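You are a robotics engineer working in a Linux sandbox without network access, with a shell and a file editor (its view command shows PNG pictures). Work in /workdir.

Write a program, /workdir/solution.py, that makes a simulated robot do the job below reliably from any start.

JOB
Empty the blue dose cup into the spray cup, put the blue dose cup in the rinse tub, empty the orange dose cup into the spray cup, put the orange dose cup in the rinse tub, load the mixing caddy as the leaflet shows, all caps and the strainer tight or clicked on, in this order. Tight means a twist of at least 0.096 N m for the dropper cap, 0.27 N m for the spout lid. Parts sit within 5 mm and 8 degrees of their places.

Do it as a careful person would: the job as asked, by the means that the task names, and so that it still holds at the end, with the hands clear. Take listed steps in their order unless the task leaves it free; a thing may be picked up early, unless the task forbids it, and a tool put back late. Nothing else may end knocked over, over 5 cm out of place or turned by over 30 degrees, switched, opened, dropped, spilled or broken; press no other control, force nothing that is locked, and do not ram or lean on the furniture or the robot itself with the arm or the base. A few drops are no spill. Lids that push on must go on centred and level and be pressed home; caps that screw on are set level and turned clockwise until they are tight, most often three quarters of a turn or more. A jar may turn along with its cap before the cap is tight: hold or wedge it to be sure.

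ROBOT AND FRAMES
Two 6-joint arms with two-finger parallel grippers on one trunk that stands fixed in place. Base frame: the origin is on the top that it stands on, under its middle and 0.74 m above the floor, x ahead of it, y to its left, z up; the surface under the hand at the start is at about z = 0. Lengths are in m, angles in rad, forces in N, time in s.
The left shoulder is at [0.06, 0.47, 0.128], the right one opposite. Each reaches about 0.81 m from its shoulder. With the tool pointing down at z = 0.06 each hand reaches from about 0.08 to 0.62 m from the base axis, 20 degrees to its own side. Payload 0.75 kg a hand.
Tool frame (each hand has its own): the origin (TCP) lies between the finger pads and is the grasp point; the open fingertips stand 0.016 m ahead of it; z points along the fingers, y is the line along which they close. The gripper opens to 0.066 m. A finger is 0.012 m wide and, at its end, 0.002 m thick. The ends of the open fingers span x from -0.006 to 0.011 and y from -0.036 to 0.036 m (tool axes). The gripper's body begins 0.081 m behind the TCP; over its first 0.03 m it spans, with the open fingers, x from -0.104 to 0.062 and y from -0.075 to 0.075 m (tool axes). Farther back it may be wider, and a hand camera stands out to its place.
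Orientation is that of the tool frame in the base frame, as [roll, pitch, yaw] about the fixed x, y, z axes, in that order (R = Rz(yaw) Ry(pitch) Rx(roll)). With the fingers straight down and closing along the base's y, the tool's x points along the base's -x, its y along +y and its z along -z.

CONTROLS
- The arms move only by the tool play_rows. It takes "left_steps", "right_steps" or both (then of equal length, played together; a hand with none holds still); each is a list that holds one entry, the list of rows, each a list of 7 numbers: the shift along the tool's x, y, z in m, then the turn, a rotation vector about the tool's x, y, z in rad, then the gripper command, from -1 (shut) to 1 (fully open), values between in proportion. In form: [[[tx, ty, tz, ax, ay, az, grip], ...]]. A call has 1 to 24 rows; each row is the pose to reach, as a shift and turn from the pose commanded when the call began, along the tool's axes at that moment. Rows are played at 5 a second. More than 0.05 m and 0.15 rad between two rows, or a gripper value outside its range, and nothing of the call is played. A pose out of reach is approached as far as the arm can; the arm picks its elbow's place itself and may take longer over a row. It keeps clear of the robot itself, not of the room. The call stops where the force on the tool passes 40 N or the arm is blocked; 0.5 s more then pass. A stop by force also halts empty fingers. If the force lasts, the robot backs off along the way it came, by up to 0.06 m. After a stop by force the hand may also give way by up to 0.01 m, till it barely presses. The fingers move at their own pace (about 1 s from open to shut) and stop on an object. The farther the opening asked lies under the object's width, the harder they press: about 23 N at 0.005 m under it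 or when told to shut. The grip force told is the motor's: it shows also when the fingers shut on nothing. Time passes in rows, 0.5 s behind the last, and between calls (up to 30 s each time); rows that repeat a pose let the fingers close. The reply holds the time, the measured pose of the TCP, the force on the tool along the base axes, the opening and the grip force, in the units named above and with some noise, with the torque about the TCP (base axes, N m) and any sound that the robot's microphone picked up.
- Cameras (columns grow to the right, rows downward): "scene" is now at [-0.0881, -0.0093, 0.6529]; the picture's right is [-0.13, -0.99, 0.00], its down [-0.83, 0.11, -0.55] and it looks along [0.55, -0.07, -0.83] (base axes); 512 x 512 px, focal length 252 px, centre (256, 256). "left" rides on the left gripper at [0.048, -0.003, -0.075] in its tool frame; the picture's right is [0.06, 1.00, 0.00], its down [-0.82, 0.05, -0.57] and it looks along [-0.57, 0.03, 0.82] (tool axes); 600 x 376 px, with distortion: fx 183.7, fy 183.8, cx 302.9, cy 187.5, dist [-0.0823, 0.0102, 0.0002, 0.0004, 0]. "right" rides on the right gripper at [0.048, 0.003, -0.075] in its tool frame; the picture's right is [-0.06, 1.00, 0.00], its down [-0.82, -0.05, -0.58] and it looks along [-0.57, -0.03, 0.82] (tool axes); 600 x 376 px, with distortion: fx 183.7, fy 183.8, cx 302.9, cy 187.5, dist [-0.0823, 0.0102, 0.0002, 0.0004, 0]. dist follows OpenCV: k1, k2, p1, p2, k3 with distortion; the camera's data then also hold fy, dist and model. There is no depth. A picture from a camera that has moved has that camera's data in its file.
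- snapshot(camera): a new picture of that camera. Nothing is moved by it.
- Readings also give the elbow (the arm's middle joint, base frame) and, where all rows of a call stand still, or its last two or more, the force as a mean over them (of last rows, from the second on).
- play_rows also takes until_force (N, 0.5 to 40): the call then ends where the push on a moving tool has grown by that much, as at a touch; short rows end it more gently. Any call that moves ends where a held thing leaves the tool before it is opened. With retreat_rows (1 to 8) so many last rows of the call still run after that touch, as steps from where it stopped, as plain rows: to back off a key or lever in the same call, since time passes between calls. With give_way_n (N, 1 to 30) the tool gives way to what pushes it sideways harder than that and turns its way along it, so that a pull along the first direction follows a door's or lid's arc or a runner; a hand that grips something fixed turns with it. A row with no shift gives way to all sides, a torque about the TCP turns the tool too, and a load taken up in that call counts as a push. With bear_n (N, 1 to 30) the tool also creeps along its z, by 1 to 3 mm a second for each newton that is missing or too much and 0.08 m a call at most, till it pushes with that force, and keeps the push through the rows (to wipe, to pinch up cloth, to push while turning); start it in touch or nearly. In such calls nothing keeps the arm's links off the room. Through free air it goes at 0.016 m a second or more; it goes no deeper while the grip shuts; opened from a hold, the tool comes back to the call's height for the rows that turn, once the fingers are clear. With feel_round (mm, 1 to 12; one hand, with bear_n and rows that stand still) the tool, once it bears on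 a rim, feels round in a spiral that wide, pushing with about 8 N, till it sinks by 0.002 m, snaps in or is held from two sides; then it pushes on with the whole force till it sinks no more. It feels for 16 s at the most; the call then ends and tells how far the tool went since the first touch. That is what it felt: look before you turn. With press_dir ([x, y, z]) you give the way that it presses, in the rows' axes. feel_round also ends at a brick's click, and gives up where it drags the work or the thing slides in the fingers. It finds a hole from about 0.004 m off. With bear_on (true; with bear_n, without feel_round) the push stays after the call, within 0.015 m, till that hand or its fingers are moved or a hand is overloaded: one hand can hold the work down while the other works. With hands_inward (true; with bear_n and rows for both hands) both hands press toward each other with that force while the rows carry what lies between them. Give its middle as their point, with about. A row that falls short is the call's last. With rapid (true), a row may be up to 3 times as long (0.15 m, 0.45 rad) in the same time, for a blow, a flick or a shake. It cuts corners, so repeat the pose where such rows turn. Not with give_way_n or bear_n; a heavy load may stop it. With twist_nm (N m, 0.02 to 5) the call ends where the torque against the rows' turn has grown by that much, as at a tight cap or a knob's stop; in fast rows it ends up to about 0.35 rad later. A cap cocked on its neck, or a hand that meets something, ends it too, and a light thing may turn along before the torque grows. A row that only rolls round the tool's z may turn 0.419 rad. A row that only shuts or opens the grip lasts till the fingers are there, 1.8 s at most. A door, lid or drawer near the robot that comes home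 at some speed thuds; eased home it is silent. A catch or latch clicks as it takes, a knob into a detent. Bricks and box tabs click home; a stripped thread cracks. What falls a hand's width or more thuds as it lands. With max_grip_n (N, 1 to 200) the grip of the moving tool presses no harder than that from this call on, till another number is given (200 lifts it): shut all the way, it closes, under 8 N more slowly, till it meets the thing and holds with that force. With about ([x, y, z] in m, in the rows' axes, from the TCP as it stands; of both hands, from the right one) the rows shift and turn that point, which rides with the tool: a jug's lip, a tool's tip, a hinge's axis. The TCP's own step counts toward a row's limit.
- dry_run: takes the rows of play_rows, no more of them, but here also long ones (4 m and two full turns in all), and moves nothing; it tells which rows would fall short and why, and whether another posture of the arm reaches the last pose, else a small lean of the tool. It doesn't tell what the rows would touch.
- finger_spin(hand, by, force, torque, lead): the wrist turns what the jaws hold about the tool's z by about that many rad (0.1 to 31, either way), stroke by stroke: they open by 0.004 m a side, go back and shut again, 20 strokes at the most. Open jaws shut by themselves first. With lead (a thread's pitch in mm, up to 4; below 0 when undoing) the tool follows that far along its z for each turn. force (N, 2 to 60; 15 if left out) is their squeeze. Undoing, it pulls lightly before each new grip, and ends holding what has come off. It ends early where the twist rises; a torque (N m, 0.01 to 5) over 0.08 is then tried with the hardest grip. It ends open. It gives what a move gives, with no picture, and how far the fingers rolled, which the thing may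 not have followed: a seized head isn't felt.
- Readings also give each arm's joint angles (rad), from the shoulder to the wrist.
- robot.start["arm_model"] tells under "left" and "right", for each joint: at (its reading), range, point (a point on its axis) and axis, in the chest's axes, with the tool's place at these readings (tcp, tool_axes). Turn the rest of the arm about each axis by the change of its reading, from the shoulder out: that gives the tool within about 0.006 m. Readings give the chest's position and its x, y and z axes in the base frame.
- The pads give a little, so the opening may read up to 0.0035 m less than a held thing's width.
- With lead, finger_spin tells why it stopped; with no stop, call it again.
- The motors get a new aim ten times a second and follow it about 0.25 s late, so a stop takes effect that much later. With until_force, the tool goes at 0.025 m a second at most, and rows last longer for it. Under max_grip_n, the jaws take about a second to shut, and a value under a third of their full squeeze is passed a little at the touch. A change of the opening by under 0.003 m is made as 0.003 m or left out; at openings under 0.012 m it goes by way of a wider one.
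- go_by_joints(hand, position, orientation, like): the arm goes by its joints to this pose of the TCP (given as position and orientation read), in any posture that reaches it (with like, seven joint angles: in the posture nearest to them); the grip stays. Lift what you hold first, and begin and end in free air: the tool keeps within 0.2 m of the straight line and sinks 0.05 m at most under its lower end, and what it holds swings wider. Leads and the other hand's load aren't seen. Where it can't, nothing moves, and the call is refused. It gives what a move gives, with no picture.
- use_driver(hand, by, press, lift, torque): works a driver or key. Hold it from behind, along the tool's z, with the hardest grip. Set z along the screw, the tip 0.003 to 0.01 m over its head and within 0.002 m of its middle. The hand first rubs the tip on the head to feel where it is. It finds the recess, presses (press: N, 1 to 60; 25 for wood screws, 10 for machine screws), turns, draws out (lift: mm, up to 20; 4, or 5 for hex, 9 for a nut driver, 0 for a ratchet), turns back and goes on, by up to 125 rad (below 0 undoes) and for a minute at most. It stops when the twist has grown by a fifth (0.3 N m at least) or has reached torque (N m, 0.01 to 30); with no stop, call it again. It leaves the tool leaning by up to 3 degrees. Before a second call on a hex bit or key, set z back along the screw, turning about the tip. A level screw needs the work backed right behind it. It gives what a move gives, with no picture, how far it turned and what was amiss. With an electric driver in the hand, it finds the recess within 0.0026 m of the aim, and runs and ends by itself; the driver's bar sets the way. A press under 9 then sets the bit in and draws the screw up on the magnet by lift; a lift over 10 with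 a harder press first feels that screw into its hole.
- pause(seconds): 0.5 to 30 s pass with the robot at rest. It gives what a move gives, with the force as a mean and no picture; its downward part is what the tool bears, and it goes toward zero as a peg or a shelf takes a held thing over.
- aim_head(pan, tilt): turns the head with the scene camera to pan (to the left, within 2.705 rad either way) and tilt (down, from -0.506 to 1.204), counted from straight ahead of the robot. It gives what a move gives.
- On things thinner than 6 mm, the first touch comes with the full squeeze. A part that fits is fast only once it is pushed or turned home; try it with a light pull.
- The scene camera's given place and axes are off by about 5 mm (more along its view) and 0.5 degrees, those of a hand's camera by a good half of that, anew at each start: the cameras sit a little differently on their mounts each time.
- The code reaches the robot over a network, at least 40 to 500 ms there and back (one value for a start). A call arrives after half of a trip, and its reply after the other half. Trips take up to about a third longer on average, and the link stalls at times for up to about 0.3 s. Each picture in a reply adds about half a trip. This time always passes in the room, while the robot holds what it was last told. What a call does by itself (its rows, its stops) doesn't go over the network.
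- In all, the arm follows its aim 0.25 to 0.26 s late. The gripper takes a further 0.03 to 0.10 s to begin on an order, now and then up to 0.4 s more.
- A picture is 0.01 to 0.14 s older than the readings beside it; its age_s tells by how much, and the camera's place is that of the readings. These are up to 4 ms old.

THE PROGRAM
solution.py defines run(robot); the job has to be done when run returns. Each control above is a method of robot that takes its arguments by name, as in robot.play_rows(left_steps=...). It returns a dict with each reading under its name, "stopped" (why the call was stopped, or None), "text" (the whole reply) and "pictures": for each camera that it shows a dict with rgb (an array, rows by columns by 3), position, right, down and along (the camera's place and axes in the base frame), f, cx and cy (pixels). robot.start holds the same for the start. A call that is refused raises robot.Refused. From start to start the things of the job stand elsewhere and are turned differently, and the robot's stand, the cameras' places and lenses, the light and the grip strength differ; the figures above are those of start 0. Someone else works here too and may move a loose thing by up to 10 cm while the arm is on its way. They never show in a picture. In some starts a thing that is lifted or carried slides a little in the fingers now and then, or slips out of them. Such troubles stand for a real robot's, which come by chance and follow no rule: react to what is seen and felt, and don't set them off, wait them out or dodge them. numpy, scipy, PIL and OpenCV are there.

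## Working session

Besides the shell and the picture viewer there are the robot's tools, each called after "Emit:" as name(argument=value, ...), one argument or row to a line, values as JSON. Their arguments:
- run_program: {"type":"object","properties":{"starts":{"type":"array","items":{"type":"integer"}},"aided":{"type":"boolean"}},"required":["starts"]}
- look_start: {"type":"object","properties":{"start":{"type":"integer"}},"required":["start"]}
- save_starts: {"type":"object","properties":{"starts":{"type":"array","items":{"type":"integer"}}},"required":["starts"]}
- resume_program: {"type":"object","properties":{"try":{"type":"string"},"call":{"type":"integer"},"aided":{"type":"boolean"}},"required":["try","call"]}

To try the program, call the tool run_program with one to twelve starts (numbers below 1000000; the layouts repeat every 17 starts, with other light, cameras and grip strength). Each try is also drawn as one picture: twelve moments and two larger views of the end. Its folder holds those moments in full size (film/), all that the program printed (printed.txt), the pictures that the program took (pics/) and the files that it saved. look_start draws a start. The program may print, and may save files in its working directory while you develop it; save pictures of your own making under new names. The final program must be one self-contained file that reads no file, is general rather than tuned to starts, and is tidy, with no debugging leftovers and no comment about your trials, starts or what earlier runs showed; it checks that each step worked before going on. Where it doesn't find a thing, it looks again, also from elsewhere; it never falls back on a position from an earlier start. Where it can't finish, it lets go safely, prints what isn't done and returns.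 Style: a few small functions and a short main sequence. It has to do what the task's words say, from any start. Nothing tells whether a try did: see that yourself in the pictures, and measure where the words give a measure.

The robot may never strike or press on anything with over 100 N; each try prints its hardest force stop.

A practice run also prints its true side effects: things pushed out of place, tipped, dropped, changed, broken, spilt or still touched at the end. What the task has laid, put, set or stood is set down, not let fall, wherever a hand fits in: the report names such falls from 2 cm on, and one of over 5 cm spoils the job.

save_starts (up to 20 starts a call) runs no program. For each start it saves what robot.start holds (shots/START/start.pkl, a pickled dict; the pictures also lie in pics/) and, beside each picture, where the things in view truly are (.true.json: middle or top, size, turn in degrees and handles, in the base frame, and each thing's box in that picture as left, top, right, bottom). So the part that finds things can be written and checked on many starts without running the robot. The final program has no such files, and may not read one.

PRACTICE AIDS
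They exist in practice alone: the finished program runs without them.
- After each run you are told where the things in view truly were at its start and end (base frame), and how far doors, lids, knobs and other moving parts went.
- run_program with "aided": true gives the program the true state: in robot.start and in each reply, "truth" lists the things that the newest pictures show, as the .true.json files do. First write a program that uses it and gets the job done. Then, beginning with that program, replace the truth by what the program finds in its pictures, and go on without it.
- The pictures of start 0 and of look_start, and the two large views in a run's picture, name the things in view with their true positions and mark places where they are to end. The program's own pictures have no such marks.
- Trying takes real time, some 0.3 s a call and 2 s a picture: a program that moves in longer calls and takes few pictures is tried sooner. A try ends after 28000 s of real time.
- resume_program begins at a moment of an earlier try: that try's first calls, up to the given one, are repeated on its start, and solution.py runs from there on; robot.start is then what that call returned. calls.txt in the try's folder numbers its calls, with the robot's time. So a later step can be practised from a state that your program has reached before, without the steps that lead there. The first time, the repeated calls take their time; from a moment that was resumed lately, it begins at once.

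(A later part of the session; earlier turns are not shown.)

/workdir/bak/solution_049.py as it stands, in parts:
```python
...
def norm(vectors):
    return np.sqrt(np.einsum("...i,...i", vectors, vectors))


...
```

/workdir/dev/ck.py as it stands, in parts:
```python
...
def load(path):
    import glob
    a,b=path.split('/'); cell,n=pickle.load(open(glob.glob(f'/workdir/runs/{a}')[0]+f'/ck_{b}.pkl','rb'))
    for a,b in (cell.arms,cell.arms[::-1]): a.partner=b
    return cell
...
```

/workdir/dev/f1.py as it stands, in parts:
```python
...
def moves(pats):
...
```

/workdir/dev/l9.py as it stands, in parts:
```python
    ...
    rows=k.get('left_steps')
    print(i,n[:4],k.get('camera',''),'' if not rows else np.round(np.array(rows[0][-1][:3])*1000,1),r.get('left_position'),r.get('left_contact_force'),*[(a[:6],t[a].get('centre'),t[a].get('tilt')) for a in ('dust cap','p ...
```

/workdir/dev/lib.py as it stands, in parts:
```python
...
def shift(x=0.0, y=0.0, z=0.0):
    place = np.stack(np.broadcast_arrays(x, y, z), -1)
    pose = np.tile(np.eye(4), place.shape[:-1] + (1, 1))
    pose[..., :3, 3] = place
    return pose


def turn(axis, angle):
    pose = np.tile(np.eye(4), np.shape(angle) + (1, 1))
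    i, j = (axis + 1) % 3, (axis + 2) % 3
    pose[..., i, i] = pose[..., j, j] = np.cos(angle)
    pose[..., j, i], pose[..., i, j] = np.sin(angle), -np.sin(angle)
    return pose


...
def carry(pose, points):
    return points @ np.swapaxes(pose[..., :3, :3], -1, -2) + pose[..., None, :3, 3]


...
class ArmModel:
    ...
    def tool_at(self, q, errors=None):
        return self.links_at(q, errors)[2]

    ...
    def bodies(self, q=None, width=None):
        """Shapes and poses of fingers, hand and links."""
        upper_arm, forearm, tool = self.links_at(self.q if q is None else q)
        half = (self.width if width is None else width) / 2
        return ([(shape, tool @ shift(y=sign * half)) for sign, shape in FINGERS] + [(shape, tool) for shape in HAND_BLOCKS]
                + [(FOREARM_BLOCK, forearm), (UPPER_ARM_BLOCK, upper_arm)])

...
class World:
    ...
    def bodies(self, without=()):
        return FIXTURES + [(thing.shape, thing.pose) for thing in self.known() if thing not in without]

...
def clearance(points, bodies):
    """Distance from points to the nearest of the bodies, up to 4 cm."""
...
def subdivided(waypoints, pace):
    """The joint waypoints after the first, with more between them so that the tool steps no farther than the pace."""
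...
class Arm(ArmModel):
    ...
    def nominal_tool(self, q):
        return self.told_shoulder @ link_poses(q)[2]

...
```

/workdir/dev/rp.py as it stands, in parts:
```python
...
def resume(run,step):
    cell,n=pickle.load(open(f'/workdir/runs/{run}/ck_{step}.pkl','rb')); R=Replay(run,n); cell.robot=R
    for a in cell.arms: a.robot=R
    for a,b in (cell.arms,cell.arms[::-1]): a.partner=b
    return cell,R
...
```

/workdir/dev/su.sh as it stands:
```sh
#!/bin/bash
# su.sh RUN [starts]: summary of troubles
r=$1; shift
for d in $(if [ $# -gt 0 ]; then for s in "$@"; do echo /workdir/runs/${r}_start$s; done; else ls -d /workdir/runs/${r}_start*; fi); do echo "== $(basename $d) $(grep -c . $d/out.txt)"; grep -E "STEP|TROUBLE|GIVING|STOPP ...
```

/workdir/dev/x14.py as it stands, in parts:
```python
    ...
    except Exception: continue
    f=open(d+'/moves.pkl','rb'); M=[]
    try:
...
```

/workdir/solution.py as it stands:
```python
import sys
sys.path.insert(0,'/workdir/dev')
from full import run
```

Emit:
run_program(
  starts=[116,117,118,119,120,121,122,123,124,125,126,127],
  aided=true,
)

```text
start 116: the program ran to its end; ended at 2256 s after 1011 calls; force stops 0; side effects: none; picture: runs/050_start116/film.png
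truly, at the start (base frame, m): blue dose cup middle [0.067, 0.088, 0.022], turned -71.0 degrees; spray cup middle [0.283, 0.134, 0.049], turned 77.0 degrees; rinse tub inside top [0.301, 0.335, 0.004], turned -79.0 degrees; orange dose cup middle [0.405, 0.12, 0.03], turned -112.0 degrees; mixing caddy middle [0.336, -0.1, 0.016], turned -90.0 degrees; reducer dropper middle [0.466, -0.168, 0.074], turned -2.0 degrees; gloss dropper middle [0.333, -0.378, 0.067], turned -90.0 degrees; paint dropper middle [0.371, -0.465, 0.049], turned 8.0 degrees; dropper cap middle [0.378, -0.264, 0.018], turned 116.0 degrees; dropper cap middle [0.245, -0.295, 0.018], turned 90.0 degrees; dropper cap middle [0.526, -0.337, 0.01], turned -4.0 degrees; spout lid middle [0.561, 0.208, 0.017], turned 1.0 degrees; paint strainer middle [0.338, 0.118, 0.015], turned 146.0 degrees; dust cap middle [0.402, 0.184, 0.022], turned 149.0 degrees; cup board middle [0.336, 0.15, 0.004], turned -90.0 degrees; rinse tub middle [0.301, 0.335, 0.011], turned -79.0 degrees
truly, at the end (base frame, m): blue dose cup middle [0.336, 0.341, 0.026], turned -59.0 degrees; spray cup middle [0.297, -0.101, 0.049], turned 23.0 degrees; rinse tub inside top [0.301, 0.335, 0.004], turned -79.0 degrees; orange dose cup middle [0.268, 0.326, 0.026], turned 151.0 degrees; mixing caddy middle [0.336, -0.101, 0.016], turned -90.0 degrees; reducer dropper middle [0.375, -0.021, 0.082], turned 24.0 degrees; gloss dropper middle [0.373, -0.106, 0.067], turned -54.0 degrees; paint dropper middle [0.374, -0.18, 0.057], turned 46.0 degrees; dropper cap middle [0.375, -0.021, 0.15], turned -73.0 degrees; dropper cap middle [0.373, -0.106, 0.12], turned -80.0 degrees; dropper cap middle [0.374, -0.18, 0.099], turned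 -131.0 degrees; spout lid middle [0.297, -0.101, 0.097], turned -39.0 degrees; dust cap middle [0.297, -0.101, 0.114], turned -144.0 degrees; rinse tub middle [0.301, 0.335, 0.011], turned -79.0 degrees; polishing cloth middle [0.338, -0.624, 0.017], its own corners [[0.347, -0.633, 0.001], [0.392, -0.538, 0.001], [0.364, -0.552, 0.034], [0.264, -0.756, 0.001]], 26% lying open; bottle board middle [0.336, -0.34, 0.004], turned -90.0 degrees
DONE 24
real 1998 cpu 250 calls 1011

start 117: the program ran to its end; ended at 2073 s after 941 calls; force stops 0; side effects: none; picture: runs/050_start117/film.png
truly, at the start (base frame, m): blue dose cup middle [0.561, 0.317, 0.022], turned -101.0 degrees; spray cup middle [0.426, 0.199, 0.049], turned -121.0 degrees; rinse tub inside top [0.286, 0.446, 0.004], turned -104.0 degrees; orange dose cup middle [0.263, 0.282, 0.03], turned 106.0 degrees; mixing caddy middle [0.336, 0.0, 0.016], turned -90.0 degrees; reducer dropper middle [0.511, -0.364, 0.074], turned 49.0 degrees; gloss dropper middle [0.333, -0.278, 0.067], turned -90.0 degrees; paint dropper middle [0.357, -0.397, 0.049], turned 13.0 degrees; dropper cap middle [0.068, -0.228, 0.01], turned 38.0 degrees; dropper cap middle [0.245, -0.195, 0.018], turned 90.0 degrees; dropper cap middle [0.202, -0.088, 0.01], turned -158.0 degrees; spout lid middle [0.19, 0.03, 0.017], turned -171.0 degrees; paint strainer middle [0.326, 0.199, 0.015], turned 73.0 degrees; dust cap middle [0.39, 0.339, 0.022], turned 21.0 degrees; polishing cloth middle [0.338, -0.524, 0.017], its own corners [[0.346, -0.533, 0.001], [0.391, -0.439, 0.001], [0.364, -0.452, 0.034], [0.264, -0.656, 0.001]], 26% lying open; cup board middle [0.318, 0.258, 0.004], turned -84.0 degrees
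truly, at the end (base frame, m): blue dose cup middle [0.32, 0.437, 0.026], turned 156.0 degrees; spray cup middle [0.297, -0.001, 0.049], turned -128.0 degrees; rinse tub inside top [0.286, 0.446, 0.004], turned -104.0 degrees; orange dose cup middle [0.252, 0.453, 0.026], turned 150.0 degrees; mixing caddy middle [0.335, 0.0, 0.016], turned -90.0 degrees; reducer dropper middle [0.373, 0.079, 0.082], turned 92.0 degrees; gloss dropper middle [0.373, -0.005, 0.067], turned -61.0 degrees; paint dropper middle [0.374, -0.079, 0.057], turned 56.0 degrees; dropper cap middle [0.373, 0.079, 0.15], turned 41.0 degrees; dropper cap middle [0.373, -0.005, 0.12], turned -69.0 degrees; dropper cap middle [0.374, -0.079, 0.099], turned 6.0 degrees; spout lid middle [0.297, -0.001, 0.097], turned 178.0 degrees; dust cap middle [0.297, -0.001, 0.114], turned -27.0 degrees; rinse tub middle [0.286, 0.446, 0.011], turned -104.0 degrees; polishing cloth middle [0.338, -0.524, 0.017], its own corners [[0.346, -0.533, 0.001], [0.391, -0.439, 0.001], [0.364, -0.452, 0.034], [0.264, -0.656, 0.001]], 26% lying open; cup board middle [0.318, 0.258, 0.004], turned -84.0 degrees
DONE 24
real 1932 cpu 203 calls 941

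start 118: the program ran to its end; ended at 2579 s after 1117 calls; force stops 0; side effects: none; picture: runs/050_start118/film.png
truly, at the start (base frame, m): blue dose cup middle [0.632, 0.171, 0.022], turned -171.0 degrees; spray cup middle [0.484, 0.129, 0.045], turned -36.0 degrees; rinse tub inside top [0.282, 0.328, 0.004], turned -91.0 degrees; orange dose cup middle [0.117, 0.117, 0.022], turned 15.0 degrees; mixing caddy middle [0.326, -0.108, 0.016], turned -89.0 degrees; reducer dropper middle [0.508, -0.395, 0.074], turned -121.0 degrees; gloss dropper middle [0.333, -0.378, 0.067], turned -90.0 degrees; paint dropper middle [0.267, -0.474, 0.049], turned -34.0 degrees; dropper cap middle [0.378, -0.287, 0.018], turned -142.0 degrees; dropper cap middle [0.245, -0.295, 0.018], turned 90.0 degrees; dropper cap middle [0.443, 0.017, 0.01], turned -125.0 degrees; spout lid middle [0.28, 0.132, 0.025], turned -100.0 degrees; paint strainer middle [0.315, 0.256, 0.007], turned 30.0 degrees; dust cap middle [0.372, 0.167, 0.022], turned 62.0 degrees; cup board middle [0.336, 0.15, 0.004], turned -90.0 degrees; polishing cloth middle [0.338, -0.624, 0.017], its own corners [[0.346, -0.633, 0.001], [0.391, -0.539, 0.001], [0.364, -0.552, 0.034], [0.264, -0.756, 0.001]], 26% lying open
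truly, at the end (base frame, m): blue dose cup middle [0.317, 0.327, 0.026], turned 21.0 degrees; spray cup middle [0.288, -0.107, 0.049], turned -79.0 degrees; rinse tub inside top [0.282, 0.328, 0.004], turned -91.0 degrees; orange dose cup middle [0.246, 0.328, 0.026], turned 26.0 degrees; mixing caddy middle [0.326, -0.108, 0.016], turned -89.0 degrees; reducer dropper middle [0.362, -0.027, 0.082], turned -68.0 degrees; gloss dropper middle [0.364, -0.112, 0.067], turned -54.0 degrees; paint dropper middle [0.366, -0.186, 0.057], turned 18.0 degrees; dropper cap middle [0.362, -0.027, 0.15], turned 88.0 degrees; dropper cap middle [0.364, -0.112, 0.12], turned -77.0 degrees; dropper cap middle [0.366, -0.186, 0.099], turned 43.0 degrees; spout lid middle [0.288, -0.107, 0.097], turned -97.0 degrees; dust cap middle [0.288, -0.107, 0.114], turned 145.0 degrees; rinse tub middle [0.282, 0.328, 0.011], turned -91.0 degrees; polishing cloth middle [0.338, -0.624, 0.017], its own corners [[0.346, -0.633, 0.001], [0.391, -0.539, 0.001], [0.364, -0.552, 0.034], [0.264, -0.756, 0.001]], 26% lying open; bottle board middle [0.336, -0.34, 0.004], turned -90.0 degrees
DONE 24
real 2097 cpu 290 calls 1105

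start 119: the program ran to its end; ended at 2280 s after 1011 calls; force stops 0; side effects: none; picture: runs/050_start119/film.png
truly, at the start (base frame, m): blue dose cup middle [0.354, 0.075, 0.03], turned -21.0 degrees; spray cup middle [0.48, 0.043, 0.045], turned 119.0 degrees; rinse tub inside top [0.322, 0.35, 0.004], turned -71.0 degrees; orange dose cup middle [0.566, 0.285, 0.022], turned -128.0 degrees; mixing caddy middle [0.336, -0.1, 0.016], turned -90.0 degrees; reducer dropper middle [0.458, -0.338, 0.082], turned 135.0 degrees; gloss dropper middle [0.333, -0.378, 0.067], turned -90.0 degrees; paint dropper middle [0.266, -0.489, 0.049], turned -98.0 degrees; dropper cap middle [0.51, -0.432, 0.01], turned 20.0 degrees; dropper cap middle [0.245, -0.295, 0.018], turned 90.0 degrees; dropper cap middle [0.475, -0.137, 0.01], turned -108.0 degrees; spout lid middle [0.194, 0.203, 0.022], turned -176.0 degrees; paint strainer middle [0.234, -0.039, 0.007], turned -22.0 degrees; dust cap middle [0.565, 0.18, 0.014], turned -24.0 degrees; cup board middle [0.336, 0.15, 0.004], turned -90.0 degrees; rinse tub middle [0.322, 0.35, 0.011], turned -71.0 degrees
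truly, at the end (base frame, m): blue dose cup middle [0.356, 0.359, 0.026], turned -115.0 degrees; spray cup middle [0.296, -0.099, 0.049], turned 111.0 degrees; rinse tub inside top [0.322, 0.35, 0.004], turned -71.0 degrees; orange dose cup middle [0.289, 0.336, 0.026], turned 76.0 degrees; mixing caddy middle [0.336, -0.1, 0.016], turned -90.0 degrees; reducer dropper middle [0.373, -0.021, 0.082], turned 177.0 degrees; gloss dropper middle [0.372, -0.106, 0.067], turned -55.0 degrees; paint dropper middle [0.374, -0.18, 0.057], turned -28.0 degrees; dropper cap middle [0.373, -0.021, 0.15], turned -110.0 degrees; dropper cap middle [0.372, -0.106, 0.12], turned -79.0 degrees; dropper cap middle [0.374, -0.18, 0.099], turned 92.0 degrees; spout lid middle [0.296, -0.099, 0.097], turned -75.0 degrees; dust cap middle [0.296, -0.099, 0.114], turned -89.0 degrees; rinse tub middle [0.322, 0.35, 0.011], turned -71.0 degrees; bottle board middle [0.336, -0.34, 0.004], turned -90.0 degrees; polishing cloth middle [0.338, -0.624, 0.017], its own corners [[0.347, -0.633, 0.001], [0.392, -0.538, 0.001], [0.364, -0.552, 0.034], [0.264, -0.756, 0.001]], 26% lying open
DONE 24
real 1988 cpu 237 calls 1002

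start 120: the program ran to its end; ended at 2653 s after 1136 calls; force stops 0; side effects: none; picture: runs/050_start120/film.png
truly, at the start (base frame, m): blue dose cup middle [0.462, 0.207, 0.022], turned 156.0 degrees; spray cup middle [0.31, 0.237, 0.049], turned 90.0 degrees; rinse tub inside top [0.25, 0.396, 0.004], turned -78.0 degrees; orange dose cup middle [0.395, 0.167, 0.03], turned -44.0 degrees; mixing caddy middle [0.288, -0.061, 0.016], turned -92.0 degrees; reducer dropper middle [0.42, -0.137, 0.074], turned 80.0 degrees; gloss dropper middle [0.283, -0.328, 0.067], turned -90.0 degrees; paint dropper middle [0.189, -0.425, 0.017], turned -169.0 degrees; dropper cap middle [0.417, -0.352, 0.015], turned -46.0 degrees; dropper cap middle [0.195, -0.245, 0.018], turned 90.0 degrees; dropper cap middle [0.408, -0.271, 0.018], turned -152.0 degrees; spout lid middle [0.102, -0.059, 0.017], turned -117.0 degrees; paint strainer middle [0.374, 0.309, 0.007], turned -61.0 degrees; dust cap middle [0.011, 0.19, 0.014], turned -40.0 degrees; polishing cloth middle [0.288, -0.574, 0.017], its own corners [[0.296, -0.583, 0.001], [0.341, -0.489, 0.001], [0.314, -0.502, 0.034], [0.214, -0.706, 0.001]], 26% lying open; cup board middle [0.286, 0.2, 0.004], turned -90.0 degrees
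truly, at the end (base frame, m): blue dose cup middle [0.285, 0.404, 0.026], turned 65.0 degrees; spray cup middle [0.251, -0.059, 0.049], turned 77.0 degrees; rinse tub inside top [0.251, 0.396, 0.004], turned -78.0 degrees; orange dose cup middle [0.218, 0.391, 0.026], turned -17.0 degrees; mixing caddy middle [0.289, -0.061, 0.016], turned -92.0 degrees; reducer dropper middle [0.328, 0.017, 0.082], turned 105.0 degrees; gloss dropper middle [0.326, -0.068, 0.067], turned -72.0 degrees; paint dropper middle [0.324, -0.142, 0.057], turned -91.0 degrees; dropper cap middle [0.328, 0.017, 0.15], turned -160.0 degrees; dropper cap middle [0.326, -0.068, 0.12], turned -95.0 degrees; dropper cap middle [0.324, -0.142, 0.099], turned 52.0 degrees; spout lid middle [0.251, -0.059, 0.097], turned -63.0 degrees; dust cap middle [0.251, -0.059, 0.114], turned 33.0 degrees; polishing cloth middle [0.288, -0.574, 0.017], its own corners [[0.296, -0.583, 0.001], [0.341, -0.489, 0.001], [0.314, -0.502, 0.034], [0.214, -0.706, 0.001]], 26% lying open; rinse tub middle [0.251, 0.396, 0.011], turned -78.0 degrees; bottle board middle [0.286, -0.29, 0.004], turned -90.0 degrees
DONE 24
real 2193 cpu 263 calls 1136

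start 121: the program ran to its end; ended at 2261 s after 1071 calls; force stops 0; side effects: none; picture: runs/050_start121/film.png
truly, at the start (base frame, m): blue dose cup middle [0.054, 0.195, 0.022], turned -156.0 degrees; spray cup middle [0.468, 0.14, 0.041], turned 172.0 degrees; rinse tub inside top [0.276, 0.488, 0.004], turned -99.0 degrees; orange dose cup middle [0.222, 0.389, 0.03], turned -73.0 degrees; mixing caddy middle [0.329, 0.049, 0.016], turned -89.0 degrees; reducer dropper middle [0.53, -0.218, 0.074], turned 100.0 degrees; gloss dropper middle [0.346, -0.229, 0.067], turned -95.0 degrees; paint dropper middle [0.149, -0.335, 0.049], turned 109.0 degrees; dropper cap middle [0.562, -0.292, 0.01], turned 20.0 degrees; dropper cap middle [0.266, -0.138, 0.018], turned 85.0 degrees; dropper cap middle [0.454, -0.036, 0.01], turned 149.0 degrees; spout lid middle [0.145, -0.001, 0.017], turned 0.0 degrees; paint strainer middle [0.489, 0.303, 0.007], turned 63.0 degrees; dust cap middle [0.362, 0.37, 0.022], turned -151.0 degrees; polishing cloth middle [0.338, -0.474, 0.017], its own corners [[0.346, -0.483, 0.001], [0.391, -0.389, 0.001], [0.364, -0.402, 0.034], [0.264, -0.606, 0.001]], 26% lying open; cup board middle [0.336, 0.3, 0.004], turned -90.0 degrees
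truly, at the end (base frame, m): blue dose cup middle [0.309, 0.482, 0.026], turned -110.0 degrees; spray cup middle [0.292, 0.047, 0.049], turned 150.0 degrees; rinse tub inside top [0.276, 0.488, 0.004], turned -99.0 degrees; orange dose cup middle [0.242, 0.493, 0.026], turned -44.0 degrees; mixing caddy middle [0.329, 0.049, 0.016], turned -89.0 degrees; reducer dropper middle [0.366, 0.129, 0.082], turned -177.0 degrees; gloss dropper middle [0.366, 0.045, 0.067], turned -80.0 degrees; paint dropper middle [0.367, -0.032, 0.057], turned 105.0 degrees; dropper cap middle [0.366, 0.129, 0.15], turned -156.0 degrees; dropper cap middle [0.366, 0.045, 0.12], turned 33.0 degrees; dropper cap middle [0.367, -0.032, 0.099], turned 3.0 degrees; spout lid middle [0.292, 0.047, 0.097], turned 27.0 degrees; dust cap middle [0.292, 0.047, 0.114], turned 165.0 degrees; rinse tub middle [0.276, 0.488, 0.011], turned -99.0 degrees; polishing cloth middle [0.338, -0.474, 0.017], its own corners [[0.346, -0.483, 0.001], [0.391, -0.389, 0.001], [0.364, -0.402, 0.034], [0.264, -0.606, 0.001]], 26% lying open; cup board middle [0.336, 0.3, 0.004], turned -90.0 degrees
DONE 24
real 1996 cpu 234 calls 1059

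start 122: the program ran to its end; ended at 2374 s after 980 calls; force stops 0; side effects: none; picture: runs/050_start122/film.png
truly, at the start (base frame, m): blue dose cup middle [0.155, -0.057, 0.022], turned -28.0 degrees; spray cup middle [0.407, 0.3, 0.047], turned -110.0 degrees; rinse tub inside top [0.235, 0.391, 0.004], turned -108.0 degrees; orange dose cup middle [0.375, 0.162, 0.03], turned -159.0 degrees; mixing caddy middle [0.293, -0.058, 0.016], turned -89.0 degrees; reducer dropper middle [0.436, -0.394, 0.074], turned 93.0 degrees; gloss dropper middle [0.287, -0.329, 0.067], turned -88.0 degrees; paint dropper middle [0.258, -0.417, 0.049], turned 97.0 degrees; dropper cap middle [0.367, -0.232, 0.018], turned -48.0 degrees; dropper cap middle [0.197, -0.248, 0.018], turned 92.0 degrees; dropper cap middle [0.412, -0.097, 0.01], turned -30.0 degrees; spout lid middle [0.035, 0.177, 0.017], turned -90.0 degrees; paint strainer middle [0.32, 0.25, 0.015], turned 109.0 degrees; dust cap middle [0.108, 0.166, 0.014], turned -96.0 degrees; polishing cloth middle [0.288, -0.574, 0.017], its own corners [[0.296, -0.583, 0.001], [0.341, -0.489, 0.001], [0.314, -0.502, 0.034], [0.214, -0.706, 0.001]], 26% lying open; cup board middle [0.297, 0.203, 0.004], turned -94.0 degrees
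truly, at the end (base frame, m): blue dose cup middle [0.267, 0.379, 0.026], turned -51.0 degrees; spray cup middle [0.254, -0.058, 0.049], turned 125.0 degrees; rinse tub inside top [0.235, 0.39, 0.004], turned -107.0 degrees; orange dose cup middle [0.203, 0.401, 0.026], turned 169.0 degrees; mixing caddy middle [0.293, -0.057, 0.016], turned -89.0 degrees; reducer dropper middle [0.329, 0.024, 0.082], turned 139.0 degrees; gloss dropper middle [0.33, -0.061, 0.067], turned -58.0 degrees; paint dropper middle [0.332, -0.136, 0.057], turned 133.0 degrees; dropper cap middle [0.329, 0.024, 0.15], turned 145.0 degrees; dropper cap middle [0.33, -0.061, 0.12], turned -81.0 degrees; dropper cap middle [0.332, -0.136, 0.099], turned 179.0 degrees; spout lid middle [0.254, -0.058, 0.097], turned -49.0 degrees; dust cap middle [0.254, -0.058, 0.114], turned -53.0 degrees; polishing cloth middle [0.288, -0.574, 0.017], its own corners [[0.296, -0.583, 0.001], [0.341, -0.489, 0.001], [0.314, -0.502, 0.034], [0.214, -0.706, 0.001]], 26% lying open; rinse tub middle [0.235, 0.39, 0.011], turned -107.0 degrees; bottle board middle [0.289, -0.29, 0.004], turned -88.0 degrees
DONE 24
real 1971 cpu 221 calls 980

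start 123: the program ran to its end; ended at 2502 s after 1076 calls; force stops 0; side effects: none; picture: runs/050_start123/film.png
truly, at the start (base frame, m): blue dose cup middle [0.256, 0.176, 0.03], turned 156.0 degrees; spray cup middle [0.458, -0.158, 0.041], turned -89.0 degrees; rinse tub inside top [0.291, 0.334, 0.004], turned -77.0 degrees; orange dose cup middle [0.41, 0.139, 0.03], turned 28.0 degrees; mixing caddy middle [0.316, -0.1, 0.016], turned -97.0 degrees; reducer dropper middle [0.457, -0.383, 0.082], turned -105.0 degrees; gloss dropper middle [0.333, -0.378, 0.067], turned -90.0 degrees; paint dropper middle [0.291, -0.455, 0.049], turned 178.0 degrees; dropper cap middle [0.423, -0.477, 0.01], turned -52.0 degrees; dropper cap middle [0.245, -0.295, 0.018], turned 90.0 degrees; dropper cap middle [0.482, -0.302, 0.013], turned -95.0 degrees; spout lid middle [0.098, 0.136, 0.017], turned 114.0 degrees; paint strainer middle [0.416, 0.07, 0.016], turned -22.0 degrees; dust cap middle [0.494, 0.211, 0.014], turned -99.0 degrees; cup board middle [0.336, 0.15, 0.004], turned -90.0 degrees; rinse tub middle [0.291, 0.334, 0.011], turned -77.0 degrees
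truly, at the end (base frame, m): blue dose cup middle [0.326, 0.343, 0.026], turned 109.0 degrees; spray cup middle [0.279, -0.094, 0.049], turned -125.0 degrees; rinse tub inside top [0.291, 0.334, 0.004], turned -77.0 degrees; orange dose cup middle [0.258, 0.328, 0.026], turned -86.0 degrees; mixing caddy middle [0.317, -0.1, 0.016], turned -97.0 degrees; reducer dropper middle [0.364, -0.024, 0.082], turned -63.0 degrees; gloss dropper middle [0.355, -0.108, 0.067], turned -60.0 degrees; paint dropper middle [0.344, -0.183, 0.057], turned -142.0 degrees; dropper cap middle [0.364, -0.024, 0.15], turned -176.0 degrees; dropper cap middle [0.355, -0.108, 0.12], turned -75.0 degrees; dropper cap middle [0.344, -0.183, 0.099], turned 91.0 degrees; spout lid middle [0.279, -0.094, 0.097], turned 90.0 degrees; dust cap middle [0.279, -0.094, 0.114], turned 18.0 degrees; rinse tub middle [0.291, 0.334, 0.011], turned -77.0 degrees; polishing cloth middle [0.338, -0.624, 0.017], its own corners [[0.346, -0.633, 0.001], [0.391, -0.539, 0.001], [0.364, -0.552, 0.034], [0.264, -0.756, 0.001]], 26% lying open; bottle board middle [0.336, -0.34, 0.004], turned -90.0 degrees
DONE 24
real 2082 cpu 267 calls 1067

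start 124: the program ran to its end; ended at 2520 s after 1149 calls; force stops 0; side effects: none; picture: runs/050_start124/film.png
truly, at the start (base frame, m): blue dose cup middle [0.536, 0.324, 0.022], turned 68.0 degrees; spray cup middle [0.196, 0.014, 0.041], turned -21.0 degrees; rinse tub inside top [0.303, 0.438, 0.004], turned -85.0 degrees; orange dose cup middle [0.436, 0.225, 0.03], turned 19.0 degrees; mixing caddy middle [0.336, 0.0, 0.016], turned -90.0 degrees; reducer dropper middle [0.094, -0.103, 0.074], turned -43.0 degrees; gloss dropper middle [0.333, -0.278, 0.067], turned -90.0 degrees; paint dropper middle [0.104, -0.321, 0.049], turned -3.0 degrees; dropper cap middle [0.452, -0.124, 0.01], turned 53.0 degrees; dropper cap middle [0.245, -0.195, 0.018], turned 90.0 degrees; dropper cap middle [0.312, -0.206, 0.018], turned -49.0 degrees; spout lid middle [0.446, 0.303, 0.025], turned -166.0 degrees; paint strainer middle [0.182, 0.37, 0.007], turned 176.0 degrees; dust cap middle [0.337, 0.37, 0.014], turned 0.0 degrees; polishing cloth middle [0.338, -0.524, 0.017], its own corners [[0.346, -0.533, 0.001], [0.391, -0.439, 0.001], [0.364, -0.452, 0.034], [0.264, -0.656, 0.001]], 26% lying open; cup board middle [0.336, 0.25, 0.004], turned -90.0 degrees
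truly, at the end (base frame, m): blue dose cup middle [0.338, 0.44, 0.026], turned -50.0 degrees; spray cup middle [0.297, 0.0, 0.049], turned -7.0 degrees; rinse tub inside top [0.303, 0.438, 0.004], turned -85.0 degrees; orange dose cup middle [0.268, 0.435, 0.026], turned 36.0 degrees; mixing caddy middle [0.336, 0.001, 0.016], turned -90.0 degrees; reducer dropper middle [0.373, 0.08, 0.082], turned 9.0 degrees; gloss dropper middle [0.373, -0.003, 0.067], turned -67.0 degrees; paint dropper middle [0.374, -0.079, 0.057], turned -26.0 degrees; dropper cap middle [0.373, 0.08, 0.15], turned 172.0 degrees; dropper cap middle [0.373, -0.003, 0.12], turned -105.0 degrees; dropper cap middle [0.374, -0.079, 0.099], turned 141.0 degrees; spout lid middle [0.297, 0.0, 0.097], turned 159.0 degrees; dust cap middle [0.297, 0.0, 0.114], turned -9.0 degrees; polishing cloth middle [0.338, -0.524, 0.017], its own corners [[0.346, -0.533, 0.001], [0.391, -0.439, 0.001], [0.364, -0.452, 0.034], [0.264, -0.656, 0.001]], 26% lying open; rinse tub middle [0.303, 0.438, 0.011], turned -85.0 degrees; cup board middle [0.336, 0.25, 0.004], turned -90.0 degrees
DONE 24
real 2115 cpu 224 calls 1149

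start 125: the program ran to its end; ended at 2718 s after 1096 calls; force stops 0; side effects: none; picture: runs/050_start125/film.png
truly, at the start (base frame, m): blue dose cup middle [0.492, 0.224, 0.022], turned 177.0 degrees; spray cup middle [0.252, 0.128, 0.049], turned 71.0 degrees; rinse tub inside top [0.288, 0.386, 0.004], turned -101.0 degrees; orange dose cup middle [0.466, 0.339, 0.022], turned 6.0 degrees; mixing caddy middle [0.336, -0.05, 0.016], turned -90.0 degrees; reducer dropper middle [0.568, -0.334, 0.025], turned 93.0 degrees; gloss dropper middle [0.333, -0.328, 0.067], turned -90.0 degrees; paint dropper middle [0.133, -0.346, 0.018], turned 91.0 degrees; dropper cap middle [0.381, -0.267, 0.018], turned 168.0 degrees; dropper cap middle [0.245, -0.245, 0.018], turned 90.0 degrees; dropper cap middle [0.465, -0.094, 0.01], turned -177.0 degrees; spout lid middle [0.153, 0.199, 0.021], turned -4.0 degrees; paint strainer middle [0.26, 0.276, 0.015], turned -112.0 degrees; dust cap middle [0.304, 0.28, 0.022], turned -84.0 degrees; polishing cloth middle [0.338, -0.574, 0.017], its own corners [[0.346, -0.583, 0.001], [0.391, -0.489, 0.001], [0.364, -0.502, 0.034], [0.264, -0.706, 0.001]], 26% lying open; cup board middle [0.307, 0.204, 0.004], turned -95.0 degrees
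truly, at the end (base frame, m): blue dose cup middle [0.324, 0.378, 0.026], turned -119.0 degrees; spray cup middle [0.247, -0.071, 0.049], turned 84.0 degrees; rinse tub inside top [0.288, 0.386, 0.004], turned -101.0 degrees; orange dose cup middle [0.254, 0.392, 0.026], turned 58.0 degrees; mixing caddy middle [0.287, -0.072, 0.016], turned -92.0 degrees; reducer dropper middle [0.328, 0.008, 0.082], turned -118.0 degrees; gloss dropper middle [0.324, -0.078, 0.067], turned -58.0 degrees; paint dropper middle [0.322, -0.151, 0.057], turned 123.0 degrees; dropper cap middle [0.328, 0.008, 0.15], turned 21.0 degrees; dropper cap middle [0.324, -0.078, 0.12], turned -75.0 degrees; dropper cap middle [0.322, -0.151, 0.099], turned 8.0 degrees; spout lid middle [0.247, -0.071, 0.097], turned -33.0 degrees; dust cap middle [0.247, -0.071, 0.114], turned -139.0 degrees; rinse tub middle [0.288, 0.386, 0.011], turned -101.0 degrees; polishing cloth middle [0.338, -0.574, 0.017], its own corners [[0.346, -0.583, 0.001], [0.391, -0.489, 0.001], [0.364, -0.502, 0.034], [0.264, -0.706, 0.001]], 26% lying open; bottle board middle [0.336, -0.29, 0.004], turned -90.0 degrees
DONE 24
real 2246 cpu 287 calls 1096

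start 126: the program ran to its end; ended at 2726 s after 1065 calls; force stops 0; side effects: none; picture: runs/050_start126/film.png
truly, at the start (base frame, m): blue dose cup middle [0.383, 0.274, 0.03], turned -16.0 degrees; spray cup middle [0.287, 0.316, 0.049], turned -54.0 degrees; rinse tub inside top [0.309, 0.422, 0.004], turned -86.0 degrees; orange dose cup middle [0.078, 0.328, 0.022], turned -22.0 degrees; mixing caddy middle [0.336, 0.0, 0.016], turned -90.0 degrees; reducer dropper middle [0.465, -0.134, 0.074], turned 28.0 degrees; gloss dropper middle [0.333, -0.278, 0.067], turned -90.0 degrees; paint dropper middle [0.283, -0.38, 0.049], turned 37.0 degrees; dropper cap middle [0.472, 0.059, 0.01], turned 53.0 degrees; dropper cap middle [0.245, -0.195, 0.018], turned 90.0 degrees; dropper cap middle [0.164, -0.152, 0.01], turned 158.0 degrees; spout lid middle [0.049, 0.167, 0.017], turned 6.0 degrees; paint strainer middle [0.483, 0.243, 0.007], turned -94.0 degrees; dust cap middle [0.19, 0.097, 0.014], turned 159.0 degrees; polishing cloth middle [0.338, -0.524, 0.017], its own corners [[0.346, -0.533, 0.001], [0.391, -0.439, 0.001], [0.364, -0.452, 0.034], [0.264, -0.656, 0.001]], 26% lying open; cup board middle [0.336, 0.25, 0.004], turned -90.0 degrees
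truly, at the end (base frame, m): blue dose cup middle [0.344, 0.426, 0.026], turned -27.0 degrees; spray cup middle [0.299, 0.0, 0.049], turned -76.0 degrees; rinse tub inside top [0.309, 0.422, 0.004], turned -86.0 degrees; orange dose cup middle [0.274, 0.42, 0.026], turned 53.0 degrees; mixing caddy middle [0.336, 0.0, 0.016], turned -90.0 degrees; reducer dropper middle [0.375, 0.081, 0.082], turned 47.0 degrees; gloss dropper middle [0.375, -0.006, 0.067], turned -74.0 degrees; paint dropper middle [0.373, -0.08, 0.057], turned 70.0 degrees; dropper cap middle [0.375, 0.081, 0.15], turned -135.0 degrees; dropper cap middle [0.375, -0.006, 0.12], turned -120.0 degrees; dropper cap middle [0.373, -0.08, 0.099], turned -41.0 degrees; spout lid middle [0.299, 0.0, 0.097], turned 20.0 degrees; dust cap middle [0.299, 0.0, 0.114], turned -180.0 degrees; polishing cloth middle [0.338, -0.524, 0.017], its own corners [[0.346, -0.533, 0.001], [0.391, -0.439, 0.001], [0.364, -0.452, 0.034], [0.264, -0.656, 0.001]], 26% lying open; rinse tub middle [0.309, 0.422, 0.011], turned -86.0 degrees; cup board middle [0.336, 0.25, 0.004], turned -90.0 degrees
DONE 24
real 2196 cpu 277 calls 1052

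start 127: the program ran to its end; ended at 2251 s after 983 calls; force stops 0; side effects: none; picture: runs/050_start127/film.png
truly, at the start (base frame, m): blue dose cup middle [0.531, 0.206, 0.022], turned -82.0 degrees; spray cup middle [0.155, -0.042, 0.041], turned -68.0 degrees; rinse tub inside top [0.275, 0.308, 0.004], turned -91.0 degrees; orange dose cup middle [0.077, 0.126, 0.022], turned 84.0 degrees; mixing caddy middle [0.286, -0.1, 0.016], turned -90.0 degrees; reducer dropper middle [0.425, -0.068, 0.074], turned 111.0 degrees; gloss dropper middle [0.283, -0.378, 0.067], turned -90.0 degrees; paint dropper middle [0.185, -0.474, 0.049], turned 2.0 degrees; dropper cap middle [0.503, -0.362, 0.01], turned 11.0 degrees; dropper cap middle [0.195, -0.295, 0.018], turned 90.0 degrees; dropper cap middle [0.428, 0.019, 0.01], turned 162.0 degrees; spout lid middle [0.156, 0.145, 0.024], turned 100.0 degrees; paint strainer middle [0.384, 0.069, 0.015], turned 143.0 degrees; dust cap middle [0.307, 0.202, 0.022], turned -26.0 degrees; cup board middle [0.286, 0.15, 0.004], turned -90.0 degrees; polishing cloth middle [0.288, -0.624, 0.017], its own corners [[0.296, -0.633, 0.001], [0.341, -0.539, 0.001], [0.314, -0.552, 0.034], [0.214, -0.756, 0.001]], 26% lying open
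truly, at the end (base frame, m): blue dose cup middle [0.311, 0.305, 0.026], turned 144.0 degrees; spray cup middle [0.247, -0.1, 0.049], turned -129.0 degrees; rinse tub inside top [0.275, 0.308, 0.004], turned -91.0 degrees; orange dose cup middle [0.241, 0.303, 0.026], turned 52.0 degrees; mixing caddy middle [0.286, -0.1, 0.016], turned -90.0 degrees; reducer dropper middle [0.322, -0.02, 0.082], turned 124.0 degrees; gloss dropper middle [0.323, -0.106, 0.067], turned -57.0 degrees; paint dropper middle [0.323, -0.179, 0.057], turned 55.0 degrees; dropper cap middle [0.322, -0.02, 0.15], turned 155.0 degrees; dropper cap middle [0.323, -0.106, 0.12], turned -84.0 degrees; dropper cap middle [0.323, -0.179, 0.099], turned -18.0 degrees; spout lid middle [0.247, -0.1, 0.097], turned -147.0 degrees; dust cap middle [0.247, -0.1, 0.114], turned 166.0 degrees; polishing cloth middle [0.288, -0.624, 0.017], its own corners [[0.296, -0.633, 0.001], [0.341, -0.539, 0.001], [0.314, -0.552, 0.034], [0.214, -0.756, 0.001]], 26% lying open; bottle board middle [0.286, -0.34, 0.004], turned -90.0 degrees; rinse tub middle [0.275, 0.308, 0.011], turned -91.0 degrees
DONE 24
real 2025 cpu 240 calls 968
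```

```bash
cd /workdir/dev; export OMP_NUM_THREADS=1; cp ../bak/solution_049.py ../solution.py; bash su.sh 050 | grep -v "DONE\|STEP 23"; python3 - <<'E'
from rp import *
cell,R=resume('050_start125',0)
p=None
for n,(name,k,r) in enumerate(R.log):
    for x in r.get('truth') or []:
        if isinstance(x,dict) and x.get('name')=='mixing caddy':
            c=x['centre']
            if p and norm(np.subtract(c,p))>.004:
                print(n,name,p,c,r.get('clock'))
                for m in range(n-2,n+1): print('  ',m,R.log[m][0],R.log[m][2].get('left_position'),R.log[m][2].get('right_position'),R.log[m][2].get('stopped'))
            p=c
E
```

```text
== 050_start116 815
== 050_start117 759
== 050_start118 896
== 050_start119 826
== 050_start120 877
[ 946] STEP 17 click the dust cap on
   [ 948] TROUBLE the dust cap is not where it was
== 050_start121 797
== 050_start122 784
[ 274] STEP 7 screw the orange cap on the reducer
   [ 276] TROUBLE the orange cap is not where it was
== 050_start123 874
== 050_start124 862
== 050_start125 872
[ 640] STEP 11 screw the black cap on the paint
   [ 660] TROUBLE the black cap is not where the hand should have it
== 050_start126 860
== 050_start127 834
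[ 863] STEP 17 click the dust cap on
   [ 865] TROUBLE the dust cap is not where it was
70 play_rows [0.336, -0.05, 0.016] [0.287, -0.072, 0.016] 204.2
   68 play_rows [0.2711, 0.469, 0.3336] [0.2879, -0.2337, 0.0993] None
   69 snapshot None None None
   70 play_rows [0.2711, 0.469, 0.3336] [0.4561, -0.1363, 0.0854] None
```

```bash
cd /workdir/dev; export OMP_NUM_THREADS=1; python3 - <<'E'
from rp import *
for run,pos in (('049_start114',(0.354,-0.102)),('050_start125',None)):
    cell,R=resume(run,0); w=cell.world; a=cell.arms[1]; cad=w['caddy']
    t0=[x for x in R.log[0][2]['truth'] if x['name']=='mixing caddy'][0]
    pose=shift(t0['centre'][0]+.005,t0['centre'][1]+.004,0)@turn(Z,(t0['yaw']+90)*DEG)
    f=open(R.d+'/moves.pkl','rb'); M=[]
    try:
        while 1: M.append(pickle.load(f))
    except EOFError: pass
    end=R.log[70][2]['right_position']
    for name,q0,W,q,le,held in M:
        if name=='right' and norm(a.nominal_tool(q)[:3,3]-end)<.001:
            path=subdivided([q0,*W],.01)
            pts=np.concatenate([carry(p,s.skin) for s,p in a.bodies(path,.066)],-2)
            c=clearance(pts,[(cad.shape,pose)]).min(-1)
            print(run,'min gap mm',(c.min()*1000).round(1),'gaps',(c[::3]*1000).round(),'tcp',a.tool_at(path[::8])[:,:3,3].round(2).tolist()); break
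    print(R.log[70][2]['text'][-400:])
    print(R.log[70][2]['clock']-R.log[68][2]['clock'])
E
```

```text
049_start114 min gap mm 21.3 gaps [40. 40. 40. 40. 40. 40. 39. 35. 30. 25.] tcp [[0.27, -0.31, 0.11], [0.32, -0.25, 0.1], [0.37, -0.2, 0.1], [0.43, -0.15, 0.09]]
: [6.1, 5.0, 1.3]
right_ft_torque: [-0.18, 0.17, 0.11]
right_width: 0.066
right_finger_force: 0.1
right_joint angles: [0.621, 0.36, 0.0, 1.724, 0.456, 0.569, 1.51]
right_elbow: [0.1909, -0.376, 0.3881]
right joints allow a turn about the tool's z of: [1.571, -4.538]
chest position: [0.0002, 0.0, 0.1278]
chest axes: [[1.0, 0.0, 0.0], [0.0, 1.0, 0.0], [0.0, 0.0, 1.0]]
head pan, tilt: [-0.079, 0.827]
4.299999999999983
050_start125 min gap mm 21.2 gaps [40. 40. 40. 40. 29. 24. 21. 21. 22. 23. 32.] tcp [[0.29, -0.23, 0.1], [0.33, -0.19, 0.09], [0.37, -0.17, 0.08], [0.41, -0.15, 0.08]]
 [0.6, -0.6, -2.3]
right_ft_torque: [0.07, -0.07, -0.09]
right_width: 0.0659
right_finger_force: 0.0
right_joint angles: [0.599, 0.33, 0.0, 1.726, 0.473, 0.616, 0.021]
right_elbow: [0.187, -0.383, 0.3919]
right joints allow a turn about the tool's z of: [2.967, -2.967]
chest position: [-0.0, 0.0, 0.1279]
chest axes: [[1.0, 0.0, 0.0], [0.0, 1.0, 0.0], [0.0, 0.0, 1.0]]
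head pan, tilt: [0.003, 1.045]
4.5
```

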